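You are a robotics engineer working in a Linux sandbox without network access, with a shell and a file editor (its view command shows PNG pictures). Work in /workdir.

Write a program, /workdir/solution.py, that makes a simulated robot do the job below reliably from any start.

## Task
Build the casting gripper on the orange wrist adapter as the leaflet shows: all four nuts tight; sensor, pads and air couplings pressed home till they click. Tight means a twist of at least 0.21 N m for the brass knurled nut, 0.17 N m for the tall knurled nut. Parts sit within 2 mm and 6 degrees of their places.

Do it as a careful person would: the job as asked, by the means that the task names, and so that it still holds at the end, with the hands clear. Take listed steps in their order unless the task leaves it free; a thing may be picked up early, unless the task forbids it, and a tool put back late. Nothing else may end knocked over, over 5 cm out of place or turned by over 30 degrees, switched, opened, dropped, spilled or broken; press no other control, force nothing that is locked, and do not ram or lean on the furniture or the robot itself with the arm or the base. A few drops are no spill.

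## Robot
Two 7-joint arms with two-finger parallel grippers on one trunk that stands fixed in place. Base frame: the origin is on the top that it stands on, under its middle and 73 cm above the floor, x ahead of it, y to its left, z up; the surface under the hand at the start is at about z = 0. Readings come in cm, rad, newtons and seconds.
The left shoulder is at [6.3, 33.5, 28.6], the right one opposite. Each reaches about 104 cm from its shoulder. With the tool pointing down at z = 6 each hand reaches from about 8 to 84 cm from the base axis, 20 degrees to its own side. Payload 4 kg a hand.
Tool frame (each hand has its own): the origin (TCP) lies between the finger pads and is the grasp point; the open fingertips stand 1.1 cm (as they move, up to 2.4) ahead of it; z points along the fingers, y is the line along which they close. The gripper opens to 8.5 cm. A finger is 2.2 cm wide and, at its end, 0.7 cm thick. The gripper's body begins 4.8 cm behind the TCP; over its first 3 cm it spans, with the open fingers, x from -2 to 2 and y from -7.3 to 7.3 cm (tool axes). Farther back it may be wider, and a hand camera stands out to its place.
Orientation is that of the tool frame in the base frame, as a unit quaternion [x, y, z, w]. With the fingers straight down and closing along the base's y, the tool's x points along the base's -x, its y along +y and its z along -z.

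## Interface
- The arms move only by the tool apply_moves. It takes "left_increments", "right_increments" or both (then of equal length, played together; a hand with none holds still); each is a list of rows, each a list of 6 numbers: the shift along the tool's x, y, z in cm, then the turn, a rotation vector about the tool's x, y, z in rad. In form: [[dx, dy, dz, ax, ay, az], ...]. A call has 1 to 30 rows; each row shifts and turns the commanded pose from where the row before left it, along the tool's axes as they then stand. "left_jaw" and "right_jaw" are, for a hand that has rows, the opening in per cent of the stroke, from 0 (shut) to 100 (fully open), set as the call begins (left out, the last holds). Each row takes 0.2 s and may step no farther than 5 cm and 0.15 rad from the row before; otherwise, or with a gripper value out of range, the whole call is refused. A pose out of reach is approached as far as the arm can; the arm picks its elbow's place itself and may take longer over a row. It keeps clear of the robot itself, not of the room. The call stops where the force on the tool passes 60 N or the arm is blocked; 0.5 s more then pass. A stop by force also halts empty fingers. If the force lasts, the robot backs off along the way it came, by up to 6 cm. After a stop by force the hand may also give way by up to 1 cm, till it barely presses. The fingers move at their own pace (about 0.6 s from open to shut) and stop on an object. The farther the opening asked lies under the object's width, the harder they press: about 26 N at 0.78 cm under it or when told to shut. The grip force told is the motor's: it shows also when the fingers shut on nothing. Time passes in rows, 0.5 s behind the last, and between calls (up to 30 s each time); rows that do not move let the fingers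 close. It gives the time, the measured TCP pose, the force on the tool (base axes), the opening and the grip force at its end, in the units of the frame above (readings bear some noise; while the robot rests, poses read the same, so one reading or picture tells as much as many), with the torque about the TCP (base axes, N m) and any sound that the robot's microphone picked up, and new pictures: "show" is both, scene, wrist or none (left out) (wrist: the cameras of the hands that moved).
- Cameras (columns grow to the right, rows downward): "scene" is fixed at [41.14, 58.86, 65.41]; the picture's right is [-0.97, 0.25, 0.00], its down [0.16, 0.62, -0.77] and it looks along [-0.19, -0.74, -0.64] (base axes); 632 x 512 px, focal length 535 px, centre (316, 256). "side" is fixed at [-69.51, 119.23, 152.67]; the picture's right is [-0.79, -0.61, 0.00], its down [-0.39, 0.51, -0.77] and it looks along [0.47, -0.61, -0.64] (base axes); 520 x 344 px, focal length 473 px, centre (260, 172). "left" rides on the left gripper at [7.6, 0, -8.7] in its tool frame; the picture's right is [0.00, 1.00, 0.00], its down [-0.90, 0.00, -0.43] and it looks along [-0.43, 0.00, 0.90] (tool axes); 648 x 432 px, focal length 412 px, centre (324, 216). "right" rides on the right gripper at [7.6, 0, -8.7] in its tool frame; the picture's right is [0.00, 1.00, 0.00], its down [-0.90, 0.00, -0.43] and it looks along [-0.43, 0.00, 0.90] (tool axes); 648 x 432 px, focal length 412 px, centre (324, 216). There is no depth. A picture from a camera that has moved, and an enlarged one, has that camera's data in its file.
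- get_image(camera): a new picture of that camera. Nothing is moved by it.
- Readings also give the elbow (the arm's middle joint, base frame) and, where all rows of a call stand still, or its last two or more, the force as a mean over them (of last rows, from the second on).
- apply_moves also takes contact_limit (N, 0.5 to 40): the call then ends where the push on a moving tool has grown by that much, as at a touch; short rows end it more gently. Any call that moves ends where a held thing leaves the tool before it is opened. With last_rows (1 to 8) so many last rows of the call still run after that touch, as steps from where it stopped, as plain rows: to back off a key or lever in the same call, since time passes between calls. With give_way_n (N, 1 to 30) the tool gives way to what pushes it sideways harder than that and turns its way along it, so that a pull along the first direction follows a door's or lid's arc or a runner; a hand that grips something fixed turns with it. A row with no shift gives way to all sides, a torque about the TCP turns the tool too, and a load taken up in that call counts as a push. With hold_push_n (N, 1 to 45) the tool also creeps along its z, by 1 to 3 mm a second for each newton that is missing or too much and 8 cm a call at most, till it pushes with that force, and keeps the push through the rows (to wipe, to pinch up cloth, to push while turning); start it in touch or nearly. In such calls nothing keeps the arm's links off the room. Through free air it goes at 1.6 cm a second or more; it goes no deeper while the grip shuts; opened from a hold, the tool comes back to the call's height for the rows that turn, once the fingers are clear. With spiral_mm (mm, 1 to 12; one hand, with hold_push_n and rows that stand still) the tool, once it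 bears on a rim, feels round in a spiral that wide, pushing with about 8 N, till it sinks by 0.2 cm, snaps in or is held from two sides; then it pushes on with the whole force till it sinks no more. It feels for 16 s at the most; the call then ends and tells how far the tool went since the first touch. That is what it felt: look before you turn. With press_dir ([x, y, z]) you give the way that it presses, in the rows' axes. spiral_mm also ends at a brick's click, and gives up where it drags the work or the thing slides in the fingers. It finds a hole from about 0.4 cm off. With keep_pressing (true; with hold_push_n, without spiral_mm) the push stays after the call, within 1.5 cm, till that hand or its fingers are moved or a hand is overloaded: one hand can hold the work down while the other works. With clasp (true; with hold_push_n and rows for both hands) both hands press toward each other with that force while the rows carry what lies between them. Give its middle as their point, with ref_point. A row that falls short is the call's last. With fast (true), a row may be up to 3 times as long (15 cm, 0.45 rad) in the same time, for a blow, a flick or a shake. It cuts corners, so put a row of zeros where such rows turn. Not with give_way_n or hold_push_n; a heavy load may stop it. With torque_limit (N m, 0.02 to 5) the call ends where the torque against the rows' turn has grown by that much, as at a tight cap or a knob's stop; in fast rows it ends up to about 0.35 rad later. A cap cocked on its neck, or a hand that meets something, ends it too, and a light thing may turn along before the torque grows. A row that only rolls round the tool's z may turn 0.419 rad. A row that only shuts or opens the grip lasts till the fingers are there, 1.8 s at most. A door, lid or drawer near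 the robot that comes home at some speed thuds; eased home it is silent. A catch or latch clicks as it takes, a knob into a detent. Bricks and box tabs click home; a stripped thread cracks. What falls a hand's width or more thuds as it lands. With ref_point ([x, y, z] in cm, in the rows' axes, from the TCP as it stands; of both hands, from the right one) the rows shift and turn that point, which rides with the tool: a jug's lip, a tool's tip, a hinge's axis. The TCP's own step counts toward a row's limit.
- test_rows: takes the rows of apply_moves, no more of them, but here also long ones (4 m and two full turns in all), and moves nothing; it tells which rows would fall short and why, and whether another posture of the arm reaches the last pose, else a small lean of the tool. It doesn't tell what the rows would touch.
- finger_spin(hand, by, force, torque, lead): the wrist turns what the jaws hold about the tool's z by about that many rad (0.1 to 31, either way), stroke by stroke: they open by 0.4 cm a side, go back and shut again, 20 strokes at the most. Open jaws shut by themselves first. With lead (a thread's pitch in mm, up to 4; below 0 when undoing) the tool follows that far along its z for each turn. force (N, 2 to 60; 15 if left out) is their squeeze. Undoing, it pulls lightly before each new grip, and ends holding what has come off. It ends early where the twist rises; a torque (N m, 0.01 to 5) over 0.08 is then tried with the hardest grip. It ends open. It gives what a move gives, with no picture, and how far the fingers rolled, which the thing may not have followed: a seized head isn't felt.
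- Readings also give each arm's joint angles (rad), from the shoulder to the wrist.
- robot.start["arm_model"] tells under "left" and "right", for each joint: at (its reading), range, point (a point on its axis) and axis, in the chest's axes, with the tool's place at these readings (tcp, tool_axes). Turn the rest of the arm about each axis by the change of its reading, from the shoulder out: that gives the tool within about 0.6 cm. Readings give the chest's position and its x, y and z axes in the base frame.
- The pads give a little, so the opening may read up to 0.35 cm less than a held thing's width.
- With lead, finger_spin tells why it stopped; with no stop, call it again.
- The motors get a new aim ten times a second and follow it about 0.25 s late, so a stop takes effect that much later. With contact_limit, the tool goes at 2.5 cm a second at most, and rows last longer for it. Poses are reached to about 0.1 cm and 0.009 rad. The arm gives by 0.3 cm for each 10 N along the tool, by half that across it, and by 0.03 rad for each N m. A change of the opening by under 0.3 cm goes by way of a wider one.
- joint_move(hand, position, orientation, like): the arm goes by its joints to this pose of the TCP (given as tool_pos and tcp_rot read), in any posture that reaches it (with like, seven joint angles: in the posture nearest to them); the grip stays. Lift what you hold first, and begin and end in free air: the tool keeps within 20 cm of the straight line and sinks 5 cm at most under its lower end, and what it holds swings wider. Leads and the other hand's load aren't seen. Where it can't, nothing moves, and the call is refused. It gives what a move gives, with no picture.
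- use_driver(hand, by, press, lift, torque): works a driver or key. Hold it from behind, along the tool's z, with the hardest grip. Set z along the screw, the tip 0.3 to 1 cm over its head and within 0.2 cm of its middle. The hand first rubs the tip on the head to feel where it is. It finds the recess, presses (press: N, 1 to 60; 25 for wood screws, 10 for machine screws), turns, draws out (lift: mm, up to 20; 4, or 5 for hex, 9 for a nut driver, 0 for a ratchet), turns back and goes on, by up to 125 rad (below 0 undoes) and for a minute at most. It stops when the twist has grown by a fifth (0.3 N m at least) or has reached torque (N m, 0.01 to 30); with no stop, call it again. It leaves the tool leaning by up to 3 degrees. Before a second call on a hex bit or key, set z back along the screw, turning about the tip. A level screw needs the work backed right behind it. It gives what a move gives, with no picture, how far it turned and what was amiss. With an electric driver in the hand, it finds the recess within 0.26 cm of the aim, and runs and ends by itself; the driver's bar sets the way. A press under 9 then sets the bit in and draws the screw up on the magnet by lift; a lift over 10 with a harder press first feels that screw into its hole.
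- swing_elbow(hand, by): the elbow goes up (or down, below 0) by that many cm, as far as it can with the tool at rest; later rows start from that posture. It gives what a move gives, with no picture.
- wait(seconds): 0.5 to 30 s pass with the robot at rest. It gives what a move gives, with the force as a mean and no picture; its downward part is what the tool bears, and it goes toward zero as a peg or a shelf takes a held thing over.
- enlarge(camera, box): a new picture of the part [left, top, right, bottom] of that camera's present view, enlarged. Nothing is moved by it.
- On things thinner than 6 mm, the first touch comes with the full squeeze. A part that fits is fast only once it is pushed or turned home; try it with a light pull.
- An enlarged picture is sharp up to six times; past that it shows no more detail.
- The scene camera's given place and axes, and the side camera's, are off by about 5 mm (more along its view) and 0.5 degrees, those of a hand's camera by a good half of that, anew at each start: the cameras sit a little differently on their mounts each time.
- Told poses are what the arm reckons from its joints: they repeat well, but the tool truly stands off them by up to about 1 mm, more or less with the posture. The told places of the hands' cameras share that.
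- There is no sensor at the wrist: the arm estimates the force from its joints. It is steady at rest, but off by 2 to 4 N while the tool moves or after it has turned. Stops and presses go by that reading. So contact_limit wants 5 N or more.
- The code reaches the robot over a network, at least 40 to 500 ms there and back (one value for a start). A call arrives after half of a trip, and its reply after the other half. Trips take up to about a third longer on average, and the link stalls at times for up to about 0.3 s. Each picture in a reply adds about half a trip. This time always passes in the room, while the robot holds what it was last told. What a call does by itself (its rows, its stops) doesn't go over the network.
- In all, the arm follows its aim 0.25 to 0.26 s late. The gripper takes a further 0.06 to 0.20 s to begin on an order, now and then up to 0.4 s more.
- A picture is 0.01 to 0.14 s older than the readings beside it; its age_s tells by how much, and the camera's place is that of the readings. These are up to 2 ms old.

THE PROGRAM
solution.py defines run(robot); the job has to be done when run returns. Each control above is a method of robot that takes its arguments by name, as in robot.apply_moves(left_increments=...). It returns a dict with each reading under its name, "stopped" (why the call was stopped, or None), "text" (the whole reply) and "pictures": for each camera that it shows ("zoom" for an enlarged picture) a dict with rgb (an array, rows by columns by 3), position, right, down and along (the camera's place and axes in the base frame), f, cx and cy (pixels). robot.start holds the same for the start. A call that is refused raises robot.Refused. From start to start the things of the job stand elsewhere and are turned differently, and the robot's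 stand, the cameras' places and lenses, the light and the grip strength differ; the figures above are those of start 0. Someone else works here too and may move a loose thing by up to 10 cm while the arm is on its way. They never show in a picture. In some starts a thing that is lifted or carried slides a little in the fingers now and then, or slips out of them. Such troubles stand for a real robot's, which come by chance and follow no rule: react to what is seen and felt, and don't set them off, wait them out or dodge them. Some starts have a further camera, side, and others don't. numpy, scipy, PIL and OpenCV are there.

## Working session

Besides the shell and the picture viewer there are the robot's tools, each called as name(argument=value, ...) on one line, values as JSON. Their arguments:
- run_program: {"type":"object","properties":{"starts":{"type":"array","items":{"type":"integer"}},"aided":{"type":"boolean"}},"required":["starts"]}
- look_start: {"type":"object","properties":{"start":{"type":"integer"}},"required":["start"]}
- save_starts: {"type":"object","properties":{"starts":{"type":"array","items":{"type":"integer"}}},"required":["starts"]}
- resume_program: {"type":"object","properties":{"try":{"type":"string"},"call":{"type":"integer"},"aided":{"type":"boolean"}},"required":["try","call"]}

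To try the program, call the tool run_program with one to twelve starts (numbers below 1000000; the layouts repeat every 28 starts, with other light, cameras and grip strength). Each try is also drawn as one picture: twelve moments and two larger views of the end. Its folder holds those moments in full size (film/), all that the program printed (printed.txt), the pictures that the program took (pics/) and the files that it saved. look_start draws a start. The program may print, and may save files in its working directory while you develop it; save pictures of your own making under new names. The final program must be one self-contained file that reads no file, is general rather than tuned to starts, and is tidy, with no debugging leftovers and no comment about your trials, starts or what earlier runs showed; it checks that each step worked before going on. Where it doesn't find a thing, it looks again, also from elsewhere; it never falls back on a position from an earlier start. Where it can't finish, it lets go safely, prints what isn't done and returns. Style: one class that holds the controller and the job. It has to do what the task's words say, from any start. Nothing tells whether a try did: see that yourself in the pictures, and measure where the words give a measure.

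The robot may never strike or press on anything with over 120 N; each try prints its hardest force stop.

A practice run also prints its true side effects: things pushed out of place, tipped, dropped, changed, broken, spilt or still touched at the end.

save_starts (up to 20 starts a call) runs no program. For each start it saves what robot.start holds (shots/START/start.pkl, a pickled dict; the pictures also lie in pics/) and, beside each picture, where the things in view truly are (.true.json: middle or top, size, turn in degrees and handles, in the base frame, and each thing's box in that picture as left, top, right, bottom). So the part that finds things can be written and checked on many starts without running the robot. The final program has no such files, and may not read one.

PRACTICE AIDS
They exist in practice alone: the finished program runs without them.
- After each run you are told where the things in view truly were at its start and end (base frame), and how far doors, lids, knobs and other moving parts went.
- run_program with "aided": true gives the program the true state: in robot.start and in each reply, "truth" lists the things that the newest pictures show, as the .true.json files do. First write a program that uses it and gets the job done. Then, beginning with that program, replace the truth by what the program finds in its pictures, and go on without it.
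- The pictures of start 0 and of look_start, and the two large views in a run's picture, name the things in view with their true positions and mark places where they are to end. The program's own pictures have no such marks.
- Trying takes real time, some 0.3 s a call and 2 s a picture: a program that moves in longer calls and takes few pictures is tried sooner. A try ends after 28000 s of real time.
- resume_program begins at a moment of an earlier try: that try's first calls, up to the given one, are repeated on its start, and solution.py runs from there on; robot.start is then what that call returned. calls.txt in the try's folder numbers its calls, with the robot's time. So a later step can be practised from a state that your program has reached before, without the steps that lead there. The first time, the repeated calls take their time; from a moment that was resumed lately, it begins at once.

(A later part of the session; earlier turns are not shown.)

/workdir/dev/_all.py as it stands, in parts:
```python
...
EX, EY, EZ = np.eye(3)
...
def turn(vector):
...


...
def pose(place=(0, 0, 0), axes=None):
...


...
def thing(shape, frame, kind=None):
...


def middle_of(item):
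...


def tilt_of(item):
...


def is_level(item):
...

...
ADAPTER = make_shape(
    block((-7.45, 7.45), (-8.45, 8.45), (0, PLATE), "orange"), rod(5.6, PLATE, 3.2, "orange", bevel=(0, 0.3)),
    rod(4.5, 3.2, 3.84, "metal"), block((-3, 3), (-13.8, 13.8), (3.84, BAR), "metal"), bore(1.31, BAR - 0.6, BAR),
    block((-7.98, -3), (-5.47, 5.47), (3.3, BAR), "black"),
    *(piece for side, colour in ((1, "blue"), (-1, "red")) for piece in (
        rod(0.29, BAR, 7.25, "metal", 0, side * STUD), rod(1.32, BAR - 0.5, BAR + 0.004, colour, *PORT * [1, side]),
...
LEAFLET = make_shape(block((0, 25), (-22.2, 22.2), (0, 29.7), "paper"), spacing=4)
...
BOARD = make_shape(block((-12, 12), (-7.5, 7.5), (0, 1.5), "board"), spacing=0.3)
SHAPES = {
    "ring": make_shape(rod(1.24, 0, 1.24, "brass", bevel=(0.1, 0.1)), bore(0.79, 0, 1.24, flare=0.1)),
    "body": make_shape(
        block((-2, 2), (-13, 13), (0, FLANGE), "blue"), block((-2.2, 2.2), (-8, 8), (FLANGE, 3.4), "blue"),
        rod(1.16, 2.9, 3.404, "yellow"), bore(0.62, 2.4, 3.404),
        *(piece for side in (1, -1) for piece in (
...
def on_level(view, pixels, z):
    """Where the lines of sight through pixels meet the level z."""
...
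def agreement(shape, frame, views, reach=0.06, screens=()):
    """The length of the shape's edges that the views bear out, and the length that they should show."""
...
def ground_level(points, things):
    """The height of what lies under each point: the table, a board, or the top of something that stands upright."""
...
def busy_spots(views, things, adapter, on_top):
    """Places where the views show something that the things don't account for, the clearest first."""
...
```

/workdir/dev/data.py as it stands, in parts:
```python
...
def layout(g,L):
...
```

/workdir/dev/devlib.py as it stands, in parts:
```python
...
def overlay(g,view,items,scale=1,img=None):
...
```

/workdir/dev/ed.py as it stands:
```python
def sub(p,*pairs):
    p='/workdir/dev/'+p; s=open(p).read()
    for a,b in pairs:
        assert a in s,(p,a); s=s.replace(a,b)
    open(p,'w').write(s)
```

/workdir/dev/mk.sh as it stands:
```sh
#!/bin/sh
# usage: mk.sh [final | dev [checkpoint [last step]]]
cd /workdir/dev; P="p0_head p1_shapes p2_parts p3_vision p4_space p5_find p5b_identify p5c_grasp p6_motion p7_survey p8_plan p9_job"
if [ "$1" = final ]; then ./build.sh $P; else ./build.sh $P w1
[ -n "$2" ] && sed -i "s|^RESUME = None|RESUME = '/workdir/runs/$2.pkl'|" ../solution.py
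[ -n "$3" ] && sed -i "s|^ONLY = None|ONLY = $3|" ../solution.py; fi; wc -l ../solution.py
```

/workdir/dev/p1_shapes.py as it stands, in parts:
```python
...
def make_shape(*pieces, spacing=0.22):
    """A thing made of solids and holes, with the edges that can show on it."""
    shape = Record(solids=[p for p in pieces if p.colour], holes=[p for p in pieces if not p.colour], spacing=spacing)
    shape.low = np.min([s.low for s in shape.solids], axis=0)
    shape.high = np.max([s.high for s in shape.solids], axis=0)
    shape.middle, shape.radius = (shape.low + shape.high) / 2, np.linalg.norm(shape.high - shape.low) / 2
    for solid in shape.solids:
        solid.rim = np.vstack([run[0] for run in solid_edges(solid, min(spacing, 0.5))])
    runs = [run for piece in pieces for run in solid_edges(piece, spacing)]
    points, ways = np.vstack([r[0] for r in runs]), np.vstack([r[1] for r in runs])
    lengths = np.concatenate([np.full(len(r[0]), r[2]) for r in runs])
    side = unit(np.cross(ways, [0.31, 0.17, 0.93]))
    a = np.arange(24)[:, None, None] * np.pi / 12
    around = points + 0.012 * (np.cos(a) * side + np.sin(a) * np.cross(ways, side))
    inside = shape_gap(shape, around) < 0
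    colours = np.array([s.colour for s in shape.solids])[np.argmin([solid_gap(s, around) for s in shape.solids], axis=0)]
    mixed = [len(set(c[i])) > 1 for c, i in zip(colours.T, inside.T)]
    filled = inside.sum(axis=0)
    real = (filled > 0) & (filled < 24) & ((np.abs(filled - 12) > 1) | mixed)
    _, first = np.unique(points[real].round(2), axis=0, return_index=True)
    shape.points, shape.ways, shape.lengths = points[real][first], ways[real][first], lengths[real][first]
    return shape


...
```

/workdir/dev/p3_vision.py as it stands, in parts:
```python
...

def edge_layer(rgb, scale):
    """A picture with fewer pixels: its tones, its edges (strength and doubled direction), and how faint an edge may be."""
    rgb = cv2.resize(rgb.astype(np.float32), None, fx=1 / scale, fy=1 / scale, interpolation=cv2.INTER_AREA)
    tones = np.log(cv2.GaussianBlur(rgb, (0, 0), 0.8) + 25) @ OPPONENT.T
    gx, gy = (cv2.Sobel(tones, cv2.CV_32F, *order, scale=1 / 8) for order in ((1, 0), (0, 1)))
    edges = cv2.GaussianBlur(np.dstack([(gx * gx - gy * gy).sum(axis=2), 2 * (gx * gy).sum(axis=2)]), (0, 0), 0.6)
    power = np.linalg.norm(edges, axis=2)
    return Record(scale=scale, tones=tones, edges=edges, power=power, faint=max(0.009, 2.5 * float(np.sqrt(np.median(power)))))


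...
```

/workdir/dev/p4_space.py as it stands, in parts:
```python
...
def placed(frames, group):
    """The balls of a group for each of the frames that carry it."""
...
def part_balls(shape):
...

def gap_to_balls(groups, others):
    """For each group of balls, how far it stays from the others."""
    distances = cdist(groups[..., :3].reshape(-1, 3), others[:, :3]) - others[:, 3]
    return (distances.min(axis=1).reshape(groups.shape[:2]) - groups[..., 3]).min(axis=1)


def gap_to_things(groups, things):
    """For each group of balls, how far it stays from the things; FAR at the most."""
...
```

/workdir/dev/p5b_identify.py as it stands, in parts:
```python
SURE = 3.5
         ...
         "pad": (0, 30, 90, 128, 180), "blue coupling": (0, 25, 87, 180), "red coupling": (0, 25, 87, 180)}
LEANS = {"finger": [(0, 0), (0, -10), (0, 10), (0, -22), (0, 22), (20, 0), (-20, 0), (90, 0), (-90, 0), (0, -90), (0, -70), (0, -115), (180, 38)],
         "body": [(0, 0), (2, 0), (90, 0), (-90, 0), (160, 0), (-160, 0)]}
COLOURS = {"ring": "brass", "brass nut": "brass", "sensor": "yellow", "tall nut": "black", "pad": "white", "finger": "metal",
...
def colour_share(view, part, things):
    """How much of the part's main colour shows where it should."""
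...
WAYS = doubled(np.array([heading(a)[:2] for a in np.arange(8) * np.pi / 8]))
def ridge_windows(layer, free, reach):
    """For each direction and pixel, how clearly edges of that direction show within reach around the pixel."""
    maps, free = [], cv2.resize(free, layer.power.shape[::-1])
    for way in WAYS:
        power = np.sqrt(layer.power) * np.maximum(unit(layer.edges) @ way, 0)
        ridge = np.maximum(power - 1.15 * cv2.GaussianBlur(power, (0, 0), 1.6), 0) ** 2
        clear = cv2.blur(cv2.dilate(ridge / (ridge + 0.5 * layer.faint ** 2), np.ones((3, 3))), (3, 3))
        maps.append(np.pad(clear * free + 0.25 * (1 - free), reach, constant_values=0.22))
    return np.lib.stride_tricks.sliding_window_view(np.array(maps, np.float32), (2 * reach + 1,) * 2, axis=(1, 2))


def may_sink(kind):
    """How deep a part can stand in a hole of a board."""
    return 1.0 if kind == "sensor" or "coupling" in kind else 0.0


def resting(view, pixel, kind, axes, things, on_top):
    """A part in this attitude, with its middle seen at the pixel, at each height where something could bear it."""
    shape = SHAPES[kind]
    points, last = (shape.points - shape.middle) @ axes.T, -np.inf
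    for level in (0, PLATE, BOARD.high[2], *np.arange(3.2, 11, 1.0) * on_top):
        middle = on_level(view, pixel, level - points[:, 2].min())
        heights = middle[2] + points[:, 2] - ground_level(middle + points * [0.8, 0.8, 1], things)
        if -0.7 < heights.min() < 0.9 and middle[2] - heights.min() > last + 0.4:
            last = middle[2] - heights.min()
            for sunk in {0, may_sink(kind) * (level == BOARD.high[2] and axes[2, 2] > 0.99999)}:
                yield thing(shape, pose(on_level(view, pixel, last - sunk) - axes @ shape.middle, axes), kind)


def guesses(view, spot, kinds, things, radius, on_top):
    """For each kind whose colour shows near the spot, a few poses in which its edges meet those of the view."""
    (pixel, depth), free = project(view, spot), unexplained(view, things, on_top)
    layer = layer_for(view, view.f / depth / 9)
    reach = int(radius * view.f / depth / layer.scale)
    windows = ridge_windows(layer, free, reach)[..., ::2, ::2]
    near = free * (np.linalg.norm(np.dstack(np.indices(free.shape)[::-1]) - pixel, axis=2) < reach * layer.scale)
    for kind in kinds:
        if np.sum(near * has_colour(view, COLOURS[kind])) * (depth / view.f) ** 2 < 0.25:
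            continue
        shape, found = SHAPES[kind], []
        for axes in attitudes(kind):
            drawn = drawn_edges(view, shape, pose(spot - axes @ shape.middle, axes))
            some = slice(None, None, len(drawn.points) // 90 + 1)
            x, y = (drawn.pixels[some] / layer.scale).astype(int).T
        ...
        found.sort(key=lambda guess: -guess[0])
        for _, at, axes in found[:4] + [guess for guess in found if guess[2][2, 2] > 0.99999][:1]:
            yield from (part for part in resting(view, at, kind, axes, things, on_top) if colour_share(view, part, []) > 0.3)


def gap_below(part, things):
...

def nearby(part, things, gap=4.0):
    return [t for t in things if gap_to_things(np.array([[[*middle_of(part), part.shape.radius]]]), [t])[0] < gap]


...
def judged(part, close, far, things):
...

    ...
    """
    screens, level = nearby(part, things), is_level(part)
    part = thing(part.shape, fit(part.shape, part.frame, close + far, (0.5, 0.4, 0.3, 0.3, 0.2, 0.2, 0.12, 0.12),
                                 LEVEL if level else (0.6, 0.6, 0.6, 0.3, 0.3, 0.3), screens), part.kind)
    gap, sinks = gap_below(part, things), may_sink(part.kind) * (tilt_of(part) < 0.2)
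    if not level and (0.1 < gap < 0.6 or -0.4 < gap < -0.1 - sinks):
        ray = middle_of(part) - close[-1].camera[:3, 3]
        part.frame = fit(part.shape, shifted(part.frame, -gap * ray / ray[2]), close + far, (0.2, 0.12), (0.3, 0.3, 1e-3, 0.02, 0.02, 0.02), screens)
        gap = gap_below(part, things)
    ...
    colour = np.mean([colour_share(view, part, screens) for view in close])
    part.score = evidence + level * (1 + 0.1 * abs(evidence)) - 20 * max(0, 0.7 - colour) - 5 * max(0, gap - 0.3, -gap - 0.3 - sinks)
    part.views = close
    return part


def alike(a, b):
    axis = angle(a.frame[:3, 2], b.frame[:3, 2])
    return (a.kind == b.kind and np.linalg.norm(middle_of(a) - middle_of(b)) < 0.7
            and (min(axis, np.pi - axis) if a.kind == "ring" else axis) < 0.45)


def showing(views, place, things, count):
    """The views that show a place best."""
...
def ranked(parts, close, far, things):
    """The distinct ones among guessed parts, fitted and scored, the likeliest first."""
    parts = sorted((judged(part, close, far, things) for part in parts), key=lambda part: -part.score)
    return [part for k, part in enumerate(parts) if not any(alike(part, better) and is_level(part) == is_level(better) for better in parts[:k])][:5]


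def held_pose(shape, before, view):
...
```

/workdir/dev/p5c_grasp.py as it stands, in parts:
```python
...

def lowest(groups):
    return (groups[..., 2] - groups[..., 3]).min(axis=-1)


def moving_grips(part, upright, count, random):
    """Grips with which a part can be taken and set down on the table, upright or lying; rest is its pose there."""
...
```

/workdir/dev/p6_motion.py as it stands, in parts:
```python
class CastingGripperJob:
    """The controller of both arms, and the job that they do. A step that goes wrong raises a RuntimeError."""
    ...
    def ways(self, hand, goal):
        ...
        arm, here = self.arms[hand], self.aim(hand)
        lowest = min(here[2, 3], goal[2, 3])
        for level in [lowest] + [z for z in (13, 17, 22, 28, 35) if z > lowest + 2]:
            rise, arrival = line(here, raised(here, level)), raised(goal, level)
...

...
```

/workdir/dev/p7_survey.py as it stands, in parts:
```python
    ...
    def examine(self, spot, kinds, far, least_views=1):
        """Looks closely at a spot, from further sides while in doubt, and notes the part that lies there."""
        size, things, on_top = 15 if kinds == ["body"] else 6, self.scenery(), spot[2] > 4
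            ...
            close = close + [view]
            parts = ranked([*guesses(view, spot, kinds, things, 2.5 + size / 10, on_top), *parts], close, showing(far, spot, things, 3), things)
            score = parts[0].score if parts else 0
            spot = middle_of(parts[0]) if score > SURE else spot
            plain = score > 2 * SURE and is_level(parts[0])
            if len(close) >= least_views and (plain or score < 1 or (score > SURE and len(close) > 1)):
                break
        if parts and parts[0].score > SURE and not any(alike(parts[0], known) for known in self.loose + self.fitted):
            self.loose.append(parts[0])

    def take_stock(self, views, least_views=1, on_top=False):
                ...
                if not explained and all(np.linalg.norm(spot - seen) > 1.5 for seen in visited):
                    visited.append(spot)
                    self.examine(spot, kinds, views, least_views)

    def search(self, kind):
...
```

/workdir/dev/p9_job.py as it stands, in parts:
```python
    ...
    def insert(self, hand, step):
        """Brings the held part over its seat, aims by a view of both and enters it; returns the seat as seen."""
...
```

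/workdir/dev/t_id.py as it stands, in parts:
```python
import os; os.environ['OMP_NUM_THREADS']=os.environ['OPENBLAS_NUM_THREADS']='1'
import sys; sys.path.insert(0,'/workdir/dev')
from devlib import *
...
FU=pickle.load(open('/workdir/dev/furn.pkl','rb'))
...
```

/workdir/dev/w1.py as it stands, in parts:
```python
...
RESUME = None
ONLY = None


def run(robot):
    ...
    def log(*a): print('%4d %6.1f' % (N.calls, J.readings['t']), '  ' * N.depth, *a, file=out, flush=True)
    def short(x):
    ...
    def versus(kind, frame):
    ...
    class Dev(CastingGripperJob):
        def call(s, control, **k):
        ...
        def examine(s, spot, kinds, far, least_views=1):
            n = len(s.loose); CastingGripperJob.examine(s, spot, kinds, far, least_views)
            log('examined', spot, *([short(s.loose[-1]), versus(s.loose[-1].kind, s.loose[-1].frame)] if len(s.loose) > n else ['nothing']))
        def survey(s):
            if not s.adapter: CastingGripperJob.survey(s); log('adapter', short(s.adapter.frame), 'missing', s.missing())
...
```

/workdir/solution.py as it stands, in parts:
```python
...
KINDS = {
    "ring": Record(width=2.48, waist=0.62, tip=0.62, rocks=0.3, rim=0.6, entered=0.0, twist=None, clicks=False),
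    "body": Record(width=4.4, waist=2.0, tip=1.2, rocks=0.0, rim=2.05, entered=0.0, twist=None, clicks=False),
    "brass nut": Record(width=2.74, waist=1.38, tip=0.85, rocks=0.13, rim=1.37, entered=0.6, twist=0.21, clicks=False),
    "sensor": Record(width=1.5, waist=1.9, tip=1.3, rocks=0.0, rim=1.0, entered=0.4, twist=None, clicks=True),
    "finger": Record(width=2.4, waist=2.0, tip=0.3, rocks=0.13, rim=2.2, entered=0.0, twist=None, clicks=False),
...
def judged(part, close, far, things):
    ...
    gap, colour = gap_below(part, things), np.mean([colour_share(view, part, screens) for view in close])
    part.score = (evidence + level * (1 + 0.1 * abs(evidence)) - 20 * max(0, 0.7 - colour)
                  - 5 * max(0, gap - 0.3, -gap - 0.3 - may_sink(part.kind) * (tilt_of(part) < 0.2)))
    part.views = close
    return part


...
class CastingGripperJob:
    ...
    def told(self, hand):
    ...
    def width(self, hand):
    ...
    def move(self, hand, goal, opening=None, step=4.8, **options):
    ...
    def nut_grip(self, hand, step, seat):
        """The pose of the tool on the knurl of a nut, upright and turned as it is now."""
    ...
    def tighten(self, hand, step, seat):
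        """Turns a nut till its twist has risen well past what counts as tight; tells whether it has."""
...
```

View /workdir/pics/x.png

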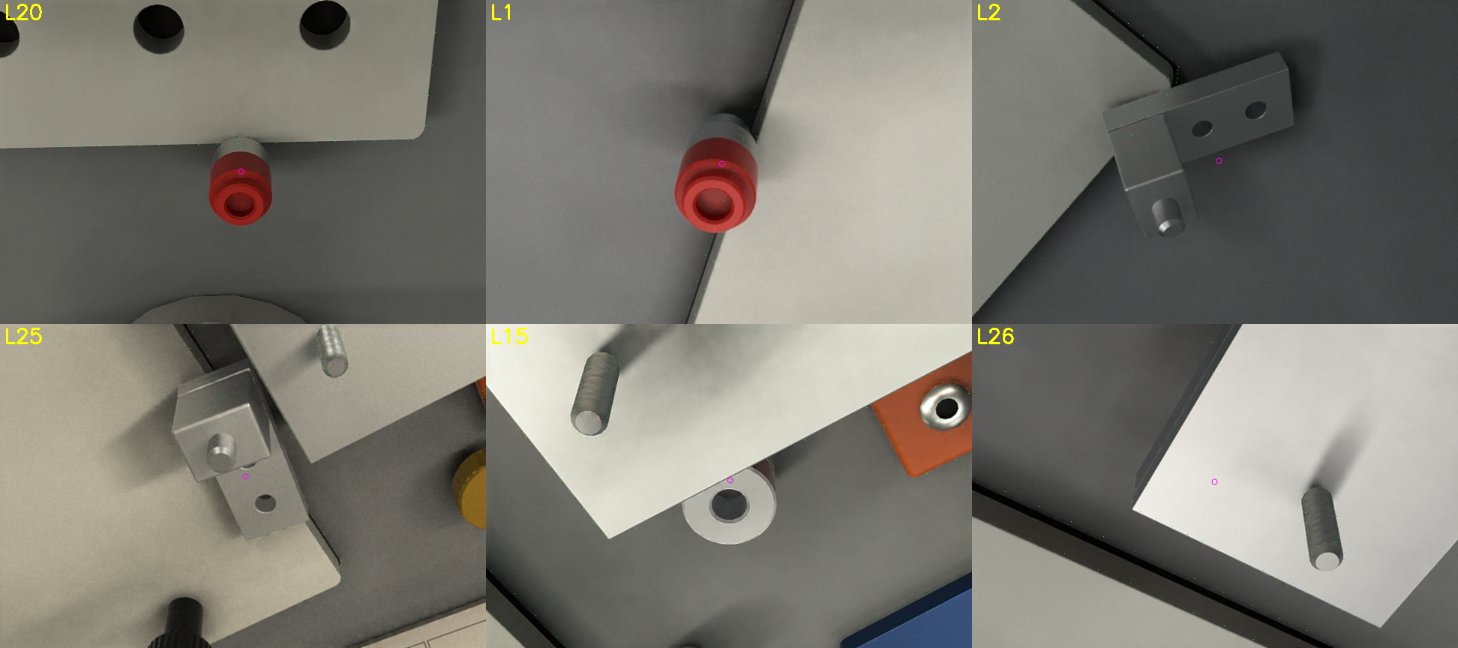

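```bash
cd /workdir/dev; cat > /tmp/e.py <<'E'
import sys; sys.path.insert(0,'/workdir/dev')
from ed import sub
sub('p5b_identify.py',
('''def may_sink(kind):
    """How deep a part can stand in a hole of a board."""
    return 1.0 if kind == "sensor" or "coupling" in kind else 0.0
''','''def may_hang(kind, axes):
    """How deep a part can hang by its collar, in a hole of a board or on its edge."""
    return float(axes[2, 2] > 0.98 and (kind == "sensor" or "coupling" in kind))
'''),
('''            for sunk in {0, may_sink(kind) * (level == BOARD.high[2] and axes[2, 2] > 0.99999)}:
                yield thing(shape, pose(on_level(view, pixel, last - sunk) - axes @ shape.middle, axes), kind)
''','''            yield thing(shape, pose(on_level(view, pixel, last) - axes @ shape.middle, axes), kind)
    middle = on_level(view, pixel, BOARD.high[2] - may_hang(kind, axes) - points[:, 2].min())
    if may_hang(kind, axes) and np.any(ground_level(middle + 2 * points, things) == BOARD.high[2]):
        yield thing(shape, pose(middle - axes @ shape.middle, axes), kind)
'''),
('''    gap, sinks = gap_below(part, things), may_sink(part.kind) * (tilt_of(part) < 0.2)
    if not level and (0.1 < gap < 0.6 or -0.4 < gap < -0.1 - sinks):
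''','''    gap, hangs = gap_below(part, things), may_hang(part.kind, part.frame)
    if not level and not hangs and 0.1 < abs(gap) < 0.6:
'''),
('''    part.score = evidence + level * (1 + 0.1 * abs(evidence)) - 20 * max(0, 0.7 - colour) - 5 * max(0, gap - 0.3, -gap - 0.3 - sinks)
''','''    part.score = (evidence + level * (1 + 0.1 * abs(evidence)) - 20 * max(0, 0.7 - colour)
                  - 5 * max(0, gap - 0.3, -gap - 0.3 - hangs) - 2 * (not level and leans_on_nothing(part, screens)))
'''),
('''def nearby(part, things, gap=4.0):''','''def leans_on_nothing(part, things):
    """Whether a part that is nearly upright touches none of the things above its foot."""
    points = placed([part.frame], part_balls(part.shape))
    return abs(part.frame[2, 2]) > 0.85 and gap_to_things(points[:, points[0, :, 2] > lowest(points) + 0.5], things)[0] > 0.45


def nearby(part, things, gap=4.0):'''))
sub('p5c_grasp.py',('''def lowest(groups):
    return (groups[..., 2] - groups[..., 3]).min(axis=-1)


''',''))
sub('p4_space.py',('''def gap_to_balls(groups, others):''','''def lowest(groups):
    return (groups[..., 2] - groups[..., 3]).min(axis=-1)


def gap_to_balls(groups, others):'''))
sub('p6_motion.py',('''        lowest = min(here[2, 3], goal[2, 3])
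        for level in [lowest] + [z for z in (13, 17, 22, 28, 35) if z > lowest + 2]:''','''        least = min(here[2, 3], goal[2, 3])
        for level in [least] + [z for z in (13, 17, 22, 28, 35) if z > least + 2]:'''))
E
python3 /tmp/e.py; python3 t_id.py 1 16 20 23 26 | cut -c1-160 | head -8
cat > /tmp/a.py <<'E'
import sys; sys.path.insert(0,'/workdir/dev')
from t_id import *
ims=[]
for L,i in((2,19),(2,20),(25,10)):
    D=layout(g,L); v=D.close[i]; t=v.tag; A=thing(ADAPTER,D.adapter); things=[A,thing(BOARD,FU[L][0]),thing(BOARD,FU[L][1]),thing(LEAFLET,FU[L][2])]
    for w in D.survey: w.doubt=.35
    S=busy_spots(D.survey,things,A,False); st,spot=min(S,key=lambda s:np.linalg.norm((s[1]-t['centre'])[:2])); print(L,t['centre'],t['yaw'],'spot',st,spot,'faint',[l.faint for l in v.layers])
    P=[]
    for yaw in np.radians(t['yaw']+np.array([0,90,180,270])):
      for pitch in (0,.38):
        ax=turn(yaw*EZ)@turn(pitch*EY); P.append(thing(SHAPES['finger'],pose(t['centre']-ax@SHAPES['finger'].middle,ax),'finger'))
    P=ranked(P,[v],showing(D.survey,spot,things,3),things); p=P[0]
    print([(round(float(p.score),1),round(np.degrees(tilt_of(p))),middle_of(p).round(1).tolist(),np.round(agreement(p.shape,p.frame,[v],.12,things),1).tolist(),round(gap_below(p,things),2),round(colour_share(v,p,things),2)) for p in P[:1]])
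    G=list(guesses(v,spot,['finger'],things,3,False)); print([(round(np.degrees(tilt_of(q))),middle_of(q).round(1).tolist()) for q in G])
    im=overlay(g,v,[(p.shape,p.frame)],img=(255*(v.rgb/255)**.6).astype(np.uint8)); ims.append(im)
cv2.imwrite('/workdir/pics/x.png',np.hstack(ims)[...,::-1])
E
python3 /tmp/a.py
```

```text
2 [38.4, -80.4, 3.1] -15.0 spot 0.38747987 [ 38.776 -78.356   1.3  ] faint [0.011914438800886273, 0.009, 0.009416576358489692]
[(-8.1, 27, [38.5, -80.3, 3.3], [1.0, 29.1], np.float64(-0.01), np.float64(0.99))]
[(10, [38.7, -79.3, 3.5]), (22, [38.6, -79.7, 3.1]), (22, [40.4, -79.8, 3.1]), (0, [38.5, -79.3, 3.7]), (0, [38.5, -79.3, 3.7])]
2 [38.4, -80.4, 3.1] -15.0 spot 0.38747987 [ 38.776 -78.356   1.3  ] faint [0.011784693924710155, 0.009895943803712726, 0.013885124353691936]
[(-5.0, 15, [38.3, -80.5, 3.0], [8.5, 44.2], np.float64(-0.08), np.float64(0.99))]
[(20, [38.5, -80.3, 3.3]), (0, [38.7, -80.0, 3.7]), (10, [38.7, -80.0, 3.8]), (10, [38.5, -79.8, 3.3]), (0, [38.7, -80.0, 3.7])]
25 [34.1, -9.0, 3.7] -8.0 spot 0.5813302 [32.642 -6.728  1.3  ] faint [0.014611347578465939, 0.013132867170497775, 0.020340487826615572]
[(24.1, 0, [34.2, -9.0, 3.7], [16.4, 37.4], np.float64(-0.01), np.float64(0.99))]
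[(10, [32.6, -8.0, 3.7]), (10, [33.3, -8.7, 4.2]), (0, [32.3, -8.6, 3.7]), (10, [31.9, -8.4, 4.2]), (0, [32.3, -8.6, 3.7])]multiprocessing.pool.RemoteTraceback: 
"""
Traceback (most recent call last):
  File "/workdir/dev/t_id.py", line 22, in one
    P=ranked(list(guesses(v,spot,[k for k in SHAPES if k!='body'],things,3,False))+(P if second else []),close,showing(D.survey,spot,things,3),things)
  File "/workdir/dev/_all.py", line 1037, in ranked
    parts = sorted((judged(part, close, far, things) for part in parts), key=lambda part: -part.score)
  File "/workdir/dev/_all.py", line 1037, in <genexpr>
    parts = sorted((judged(part, close, far, things) for part in parts), key=lambda part: -part.score)
                    ~~~~~~^^^^^^^^^^^^^^^^^^^^^^^^^^
  File "/workdir/dev/_all.py", line 1017, in judged
    - 5 * max(0, gap - 0.3, -gap - 0.3 - hangs) - 2 * (not level and leans_on_nothing(part, screens)))
                                                                     ~~~~~~~~~~~~~~~~^^^^^^^^^^^^^^^
  File "/workdir/dev/_all.py", line 982, in leans_on_nothing
    return abs(part.frame[2, 2]) > 0.85 and gap_to_things(points[:, points[0, :, 2] > lowest(points) + 0.5], things)[0] > 0.45
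                                            ~~~~~~~~~~~~~^^^^^^^^^^^^^^^^^^^^^^^^^^^^^^^^^^^^^^^^^^^^^^^^^^^^^^^^^^^
  File "/workdir/dev/_all.py", line 698, in gap_to_things
    low, high = (centres - radii[:, None]).min(axis=0) - FAR, (centres + radii[:, None]).max(axis=0) + FAR
                ~~~~~~~~~~~~~~~~~~~~~~~~~~~~~~^^^^^^^^
ValueError: zero-size array to reduction operation minimum which has no identity
"""

The above exception was the direct cause of the following exception:

Traceback (most recent call last):
  File "/workdir/dev/t_id.py", line 32, in <module>
    R=sum(Pool(2).map(one,Ls,1),[]); pickle.dump(R,open('/tmp/id.pkl','wb'))
          ~~~~~~~~~~~^^^^^^^^^^
ValueError: zero-size array to reduction operation minimum which has no identity
```

View /workdir/pics/x.png

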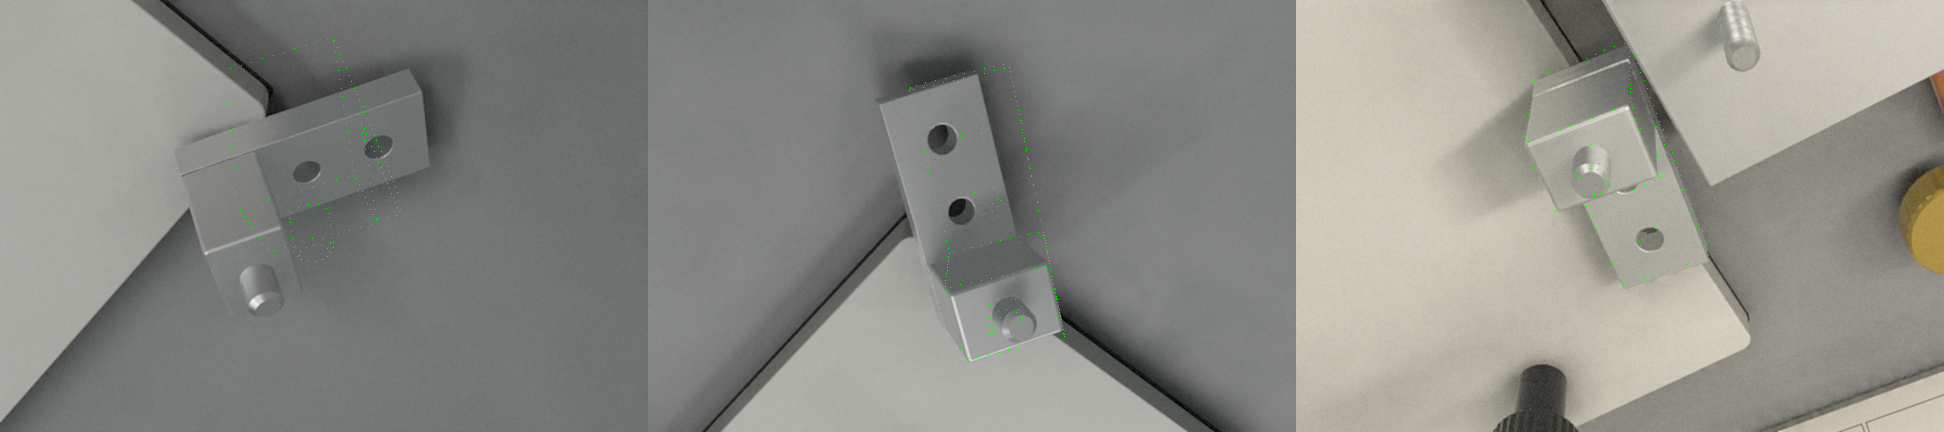

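```bash
cd /workdir/dev; cat > /tmp/e.py <<'E'
import sys; sys.path.insert(0,'/workdir/dev')
from ed import sub
sub('p5b_identify.py',
('''    points = placed([part.frame], part_balls(part.shape))
    return abs(part.frame[2, 2]) > 0.85 and gap_to_things(points[:, points[0, :, 2] > lowest(points) + 0.5], things)[0] > 0.45
''','''    points = placed([part.frame], part_balls(part.shape))[0]
    return abs(part.frame[2, 2]) > 0.85 and gap_to_things(points[None, points[:, 2] > points[:, 2].min() + 0.5], things)[0] > 0.45
'''),
('''LEANS = {"finger": [(0, 0), (0, -10), (0, 10), (0, -22), (0, 22), (20, 0), (-20, 0), (90, 0), (-90, 0), (0, -90), (0, -70), (0, -115), (180, 38)],
''','''LEANS = {"finger": [(0, 0), (0, -10), (0, 10), (0, -22), (0, 22), *itertools.product((-18, 18), (-16, 0, 16)),
                    (90, 0), (-90, 0), (0, -90), (0, -70), (0, -115), (180, 38)],
'''),
('''close + far, (0.5, 0.4, 0.3, 0.3, 0.2, 0.2, 0.12, 0.12),''','''close + far, (0.7,) * (part.shape.radius > 3) + (0.5, 0.4, 0.3, 0.3, 0.2, 0.2, 0.12, 0.12),'''))
sub('p7_survey.py',
('''        """Looks closely at a spot, from further sides while in doubt, and notes the part that lies there."""''',
 '''        """Looks closely at a spot, from further sides while in doubt, and notes the part that lies there; tells whether one does."""'''),
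('2.5 + size / 10','3.2 + size / 15'),
('''        if parts and parts[0].score > SURE and not any(alike(parts[0], known) for known in self.loose + self.fitted):
            self.loose.append(parts[0])
''','''        found = bool(parts) and parts[0].score > SURE and not any(alike(parts[0], known) for known in self.loose + self.fitted)
        self.loose += parts[:found]
        return found
'''),
('''                    visited.append(spot)
                    self.examine(spot, kinds, views, least_views)
''','''                    if self.examine(spot, kinds, views, least_views) and gap_to_things(np.array([[[*spot, 0]]]), self.loose[-1:])[0] > 1.5:
                        self.examine(spot, kinds, views, least_views)
                    visited.append(spot)
'''))
sub('w1.py',('''n = len(s.loose); CastingGripperJob.examine(s, spot, kinds, far, least_views)
            log('examined', spot, *([short(s.loose[-1]), versus(s.loose[-1].kind, s.loose[-1].frame)] if len(s.loose) > n else ['nothing']))''',
'''n = len(s.loose); r = CastingGripperJob.examine(s, spot, kinds, far, least_views)
            log('examined', spot, *([short(s.loose[-1]), versus(s.loose[-1].kind, s.loose[-1].frame)] if len(s.loose) > n else ['nothing'])); return r'''))
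E
python3 /tmp/e.py; sed -i 's/things,3,False/things,3.6,False/' t_id.py; python3 t_id.py 1 2 3 15 16 18 20 23 25 26 2>&1| cut -c1-160 | head -12
```

```text
multiprocessing.pool.RemoteTraceback: 
"""
Traceback (most recent call last):
  File "/workdir/dev/t_id.py", line 22, in one
    P=ranked(list(guesses(v,spot,[k for k in SHAPES if k!='body'],things,3.6,False))+(P if second else []),close,showing(D.survey,spot,things,3),things)
  File "/workdir/dev/_all.py", line 1038, in ranked
    parts = sorted((judged(part, close, far, things) for part in parts), key=lambda part: -part.score)
```

```bash
cd /workdir/dev; python3 t_id.py 1 2 2>&1| cut -c1-200 | sed -n 12,26p; python3 -c "
from rl import *
for k,s in SHAPES.items():
    b=part_balls(s); print(k,len(s.points),len(b),np.unique(b[:,2].round(1)))"
```

```text
    parts = sorted((judged(part, close, far, things) for part in parts), key=lambda part: -part.score)
  File "/workdir/dev/_all.py", line 1038, in <genexpr>
    parts = sorted((judged(part, close, far, things) for part in parts), key=lambda part: -part.score)
                    ~~~~~~^^^^^^^^^^^^^^^^^^^^^^^^^^
  File "/workdir/dev/_all.py", line 1008, in judged
    part = thing(part.shape, fit(part.shape, part.frame, close + far, (0.7,) * (part.shape.radius > 3) + (0.5, 0.4, 0.3, 0.3, 0.2, 0.2, 0.12, 0.12),
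                                                                      ~~~~~~~^~~~~~~~~~~~~~~~~~~~~~~~~
TypeError: can't multiply sequence by non-int of type 'numpy.bool'
"""

The above exception was the direct cause of the following exception:

Traceback (most recent call last):
  File "/workdir/dev/t_id.py", line 32, in <module>
    R=sum(Pool(2).map(one,Ls,1),[]); pickle.dump(R,open('/tmp/id.pkl','wb'))
ring 228 57 [0.  0.1]
body 792 66 [0.  0.7 0.8 2.4 3.4 3.6 4.2]
brass nut 140 47 [-0.   0.8  2. ]
sensor 101 51 [0.  0.1 1.  1.1 2.7 2.8]
finger 308 62 [-0.   0.1  0.8  0.9  1.4  2.   2.5  3.2  3.5  4.3  4.4]
tall nut 132 66 [0.  2.5]
pad 136 68 [0.  1.  1.6 2.1]
blue coupling 203 68 [0.  0.1 1.  1.9 2.8 3.  3.3]
red coupling 203 68 [0.  0.1 1.  1.9 2.8 3.  3.3]
```

```bash
cd /workdir/dev; cat > /tmp/e.py <<'E'
import sys; sys.path.insert(0,'/workdir/dev')
from ed import sub
sub('p5b_identify.py',('(0.7,) * (part.shape.radius > 3) + (0.5,','(min(part.shape.radius / 5 + 0.1, 0.8), 0.5,'))
sub('p1_shapes.py',('''    _, first = np.unique(points[real].round(2), axis=0, return_index=True)
''','''    first = np.sort(np.unique(points[real].round(2), axis=0, return_index=True)[1])
'''))
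E
python3 /tmp/e.py; time python3 t_id.py 2>&1| cut -c1-160
```

```text
1 15  red coupling 5 -> red coupling T0 e[-0.3  0.1 -0.4] sc6.9 c0.00 | right: []
4 9  finger 90 -> pad T81 e[0.4 0.6 0. ] sc-2.7 c0.00 | right: []
11 2  pad 0 -> pad T0 e[-4.8  0.7 -0. ] sc11.8 c0.00 | right: []
14 3 2nd brass nut 90 -> tall nut T0 e[-3.9  1.   0.6] sc10.0 c0.00 | right: brass nut T90 e[-0.  -0.1  0.1] sc10.0 c0.00
18 3  finger 0 -> ring T0 e[-1.7  4.5 -1.6] sc23.2 c0.00 | right: finger T0 e[-0.1  0.   0. ] sc23.1 c0.00
20 2  red coupling 1 -> red coupling T0 e[-0.4  0.1 -0.5] sc7.9 c0.00 | right: []
26 4  sensor 0 -> pad T122 e[-1.9  1.7 -0.2] sc-1.0 c0.00 | right: []
377 time 1.5872718130561971
ring 30 score [ 9.14 14.33 24.06] colour [0. 0. 0.] spot [0.57 0.59] margin [3.5 9.9]
brass nut 62 score [ 7.88 10.29 12.82] colour [0. 0. 0.] spot [0.42 0.46] margin [0.4 4.8]
sensor 27 score [ 5.61  9.09 12.04] colour [0. 0. 0.] spot [0.34 0.38] margin [2. 5.]
finger 71 score [ 6.47 14.52 22.82] colour [0. 0. 0.] spot [0.23 0.36] margin [ 1.5 10.9]
tall nut 63 score [ 8.65 10.72 13.76] colour [0. 0. 0.] spot [0.34 0.4 ] margin [4.2 6.4]
pad 62 score [ 5.21  9.23 14.44] colour [0. 0. 0.] spot [0.26 0.31] margin [0.7 4.9]
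blue coupling 29 score [ 3.58  8.91 14.65] colour [0. 0. 0.] spot [0.36 0.4 ] margin [0.3 6.8]
red coupling 26 score [ 5.59  9.68 14.91] colour [0. 0. 0.] spot [0.4  0.44] margin [2.8 4.2]
real	5m22.423s
user	10m19.669s
sys	0m0.913s
```

```bash
cd /workdir/dev; cat > /tmp/e.py <<'E'
import sys; sys.path.insert(0,'/workdir/dev')
from ed import sub
sub('p5b_identify.py',
('5 * max(0, gap - 0.3, -gap - 0.3 - hangs)','5 * max(0, gap - 0.3 - 0.3 * hangs, -gap - 0.3 - hangs)'),
('''    return [part for k, part in enumerate(parts) if not any(alike(part, better) and is_level(part) == is_level(better) for better in parts[:k])][:5]
''','''    return [part for k, part in enumerate(parts)
            if not any(alike(part, better, 0.35) and is_level(part) == is_level(better) for better in parts[:k])][:5]
'''),
('def alike(a, b):','def alike(a, b, within=0.7):'),('middle_of(b)) < 0.7','middle_of(b)) < within'),
('found[:4] +','found[:4 + len(found) // 120] +'))
sub('p7_survey.py',
('''            plain = score > 2 * SURE and is_level(parts[0])
''','''            rivals = [part for part in parts[1:] if part.score > score - 2 and np.linalg.norm(middle_of(part) - spot) < 2.5]
            plain = score > 2 * SURE and is_level(parts[0]) and not rivals
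'''))
E
python3 /tmp/e.py; python3 t_id.py 1 4 20 23 2>&1| cut -c1-160 | head -5;  cat > /tmp/a.py <<'E'
import sys; sys.path.insert(0,'/workdir/dev')
from t_id import *
ims=[]
for L,i in((4,9),):
    D=layout(g,L); v=D.close[i]; t=v.tag; A=thing(ADAPTER,D.adapter); things=[A,thing(BOARD,FU[L][0]),thing(BOARD,FU[L][1]),thing(LEAFLET,FU[L][2])]
    S=busy_spots(D.survey,things,A,False); st,spot=min(S,key=lambda s:np.linalg.norm((s[1]-t['centre'])[:2])); print(L,t['centre'],t['yaw'],'spot',st,spot,'faint',[l.faint for l in v.layers])
    G=list(guesses(v,spot,['finger'],things,3.6,False)); print([(round(np.degrees(tilt_of(q))),middle_of(q).round(1).tolist()) for q in G])
    im=overlay(g,v,[(p.shape,p.frame) for p in G[:2]],img=(255*(v.rgb/255)**.6).astype(np.uint8)); ims.append(im)
cv2.imwrite('/workdir/pics/x.png',np.hstack(ims)[...,::-1])
E
python3 /tmp/a.py
```

```text
1 15  red coupling 5 -> red coupling T0 e[-0.3  0.1 -0.4] sc6.9 c0.00 | right: []
4 9  finger 90 -> pad T81 e[0.4 0.6 0. ] sc-2.7 c0.00 | right: []
20 2  red coupling 1 -> red coupling T0 e[-0.4  0.1 -0.5] sc7.9 c0.00 | right: []
55 time 1.8415691765871915
ring 5 score [ 9.14 13.59 22.97] colour [0. 0. 0.] spot [0.6  0.62] margin [3.5 4.4]
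4 [42.7, -1.1, 1.2] 63.0 spot 0.35344812 [43.019  0.861  1.3  ] faint [0.012038674904033542, 0.0181151379365474, 0.05248814355581999]
[(18, [44.3, -1.6, 2.5]), (22, [43.7, 0.3, 3.1]), (115, [42.5, -1.0, 3.2]), (10, [44.0, 0.9, 2.7]), (22, [43.8, 1.0, 3.1]), (10, [44.1, 0.8, 2.7]), (22, [43.8, 1.0, 3.1]), (0, [44.3, 1.1, 2.2])]
```

View /workdir/pics/x.png

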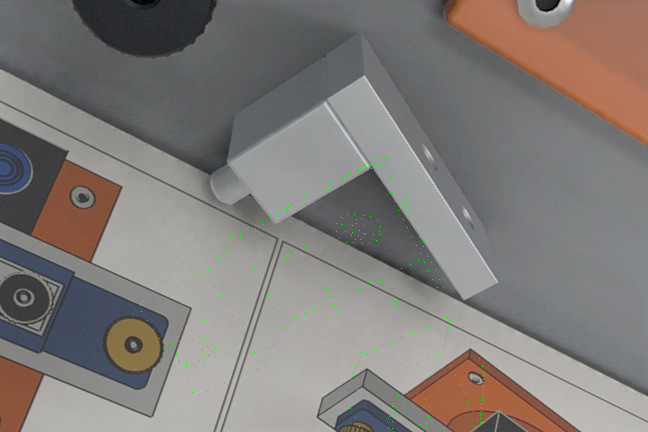

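```bash
cd /workdir/dev; cat > /tmp/e.py <<'E'
import sys; sys.path.insert(0,'/workdir/dev')
from ed import sub
sub('p5b_identify.py',
('np.any(ground_level(middle + 2 * points, things) == BOARD.high[2])','np.any(np.abs(ground_level(middle + 2 * points, things) - BOARD.high[2]) < 0.1)'),
('''    for way in WAYS:
        power = np.sqrt(layer.power)''','''    faint = min(layer.faint, faintness(layer.power[free >= free.max()]))
    for way in WAYS:
        power = np.sqrt(layer.power)'''),('0.5 * layer.faint ** 2','0.5 * faint ** 2'))
sub('p3_vision.py',
('faint=max(0.009, 2.5 * float(np.sqrt(np.median(power)))))','faint=faintness(power))'),
('''def edge_layer(rgb, scale):
    """A picture with fewer pixels: its tones, its edges (strength and doubled direction), and how faint an edge may be."""''','''def faintness(power):
    """How faint an edge may be and still stand out from the grain."""
    return max(0.009, 2.5 * float(np.sqrt(np.median(power))))


def edge_layer(rgb, scale):
    """A picture with fewer pixels: its tones and its edges, as strength and doubled direction."""'''))
E
python3 /tmp/e.py; python3 t_id.py 1 4 20 23 2>&1| cut -c1-160 | head -5; python3 /tmp/a.py
```

```text
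55 time 1.7596106399189342
ring 5 score [ 9.14 13.59 22.97] colour [0. 0. 0.] spot [0.6  0.62] margin [3.5 4.4]
brass nut 8 score [10.38 11.28 13.24] colour [0. 0. 0.] spot [0.44 0.45] margin [ 9.4 10.2]
sensor 4 score [ 8.85  8.97 10.91] colour [0. 0. 0.] spot [0.38 0.38] margin [1.5 2.7]
finger 11 score [10.43 13.95 20.76] colour [0. 0. 0.] spot [0.35 0.35] margin [ 5.  11.9]
4 [42.7, -1.1, 1.2] 63.0 spot 0.35344812 [43.019  0.861  1.3  ] faint [0.012038674904033542, 0.0181151379365474, 0.05248814355581999]
[(90, [42.5, -1.2, 1.2]), (18, [44.3, -1.6, 2.5]), (90, [43.2, -0.6, 1.2]), (22, [43.4, 0.3, 3.1]), (115, [42.5, -1.0, 3.2]), (10, [44.0, 0.9, 2.7]), (10, [44.1, 1.2, 2.7]), (0, [44.3, 1.1, 2.2])]
```

```bash
cd /workdir/dev; cat > /tmp/e.py <<'E'
import sys; sys.path.insert(0,'/workdir/dev')
from ed import sub
sub('w1.py',
('''        def survey(s):''','''        def tighten(s, hand, step, seat):
            if step.number != LADDER.get(int(here.split('start')[-1])): return CastingGripperJob.tighten(s, hand, step, seat)
            kind = KINDS[step.kind]
            for tq in (0.07, 0.12, 0.17, 0.21, 0.26, 0.32, 0.42, 0.55, 0.7, 0.9, 1.2):
                s.move(hand, s.nut_grip(hand, step, seat), kind.width + 0.7, step=1.0)
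                r = s.call("finger_spin", hand=hand, by=16 if tq < .1 else 3, force=15, torque=tq, lead=1.0)
                s.aims[hand], s.openings[hand] = s.told(hand), s.width(hand)
                s.call('get_image', camera=hand); log('LADDER', tq, r['stopped'], r.get('fingers rolled'), r.get('strokes'), versus(step.kind, seat), r['text'][:400].replace('\\n', ' ') if tq == .21 else '')
                if 'crack' in s.sounds: break
            return True
        def survey(s):'''),
('ONLY = None\n','ONLY = None\nLADDER = {}\n'))
E
python3 /tmp/e.py; ./mk.sh dev; sed -i 's/^LADDER = {}/LADDER = {28: 3, 30: 8, 44: 8, 43: 3}/' ../solution.py; python3 t_dry.py 0 2>&1 | tail -3
```

```text
2180 ../solution.py
(0, 702, 453, 33, [(np.int64(-9), np.int64(17)), (np.int64(-4), np.int64(22))], 2)
```

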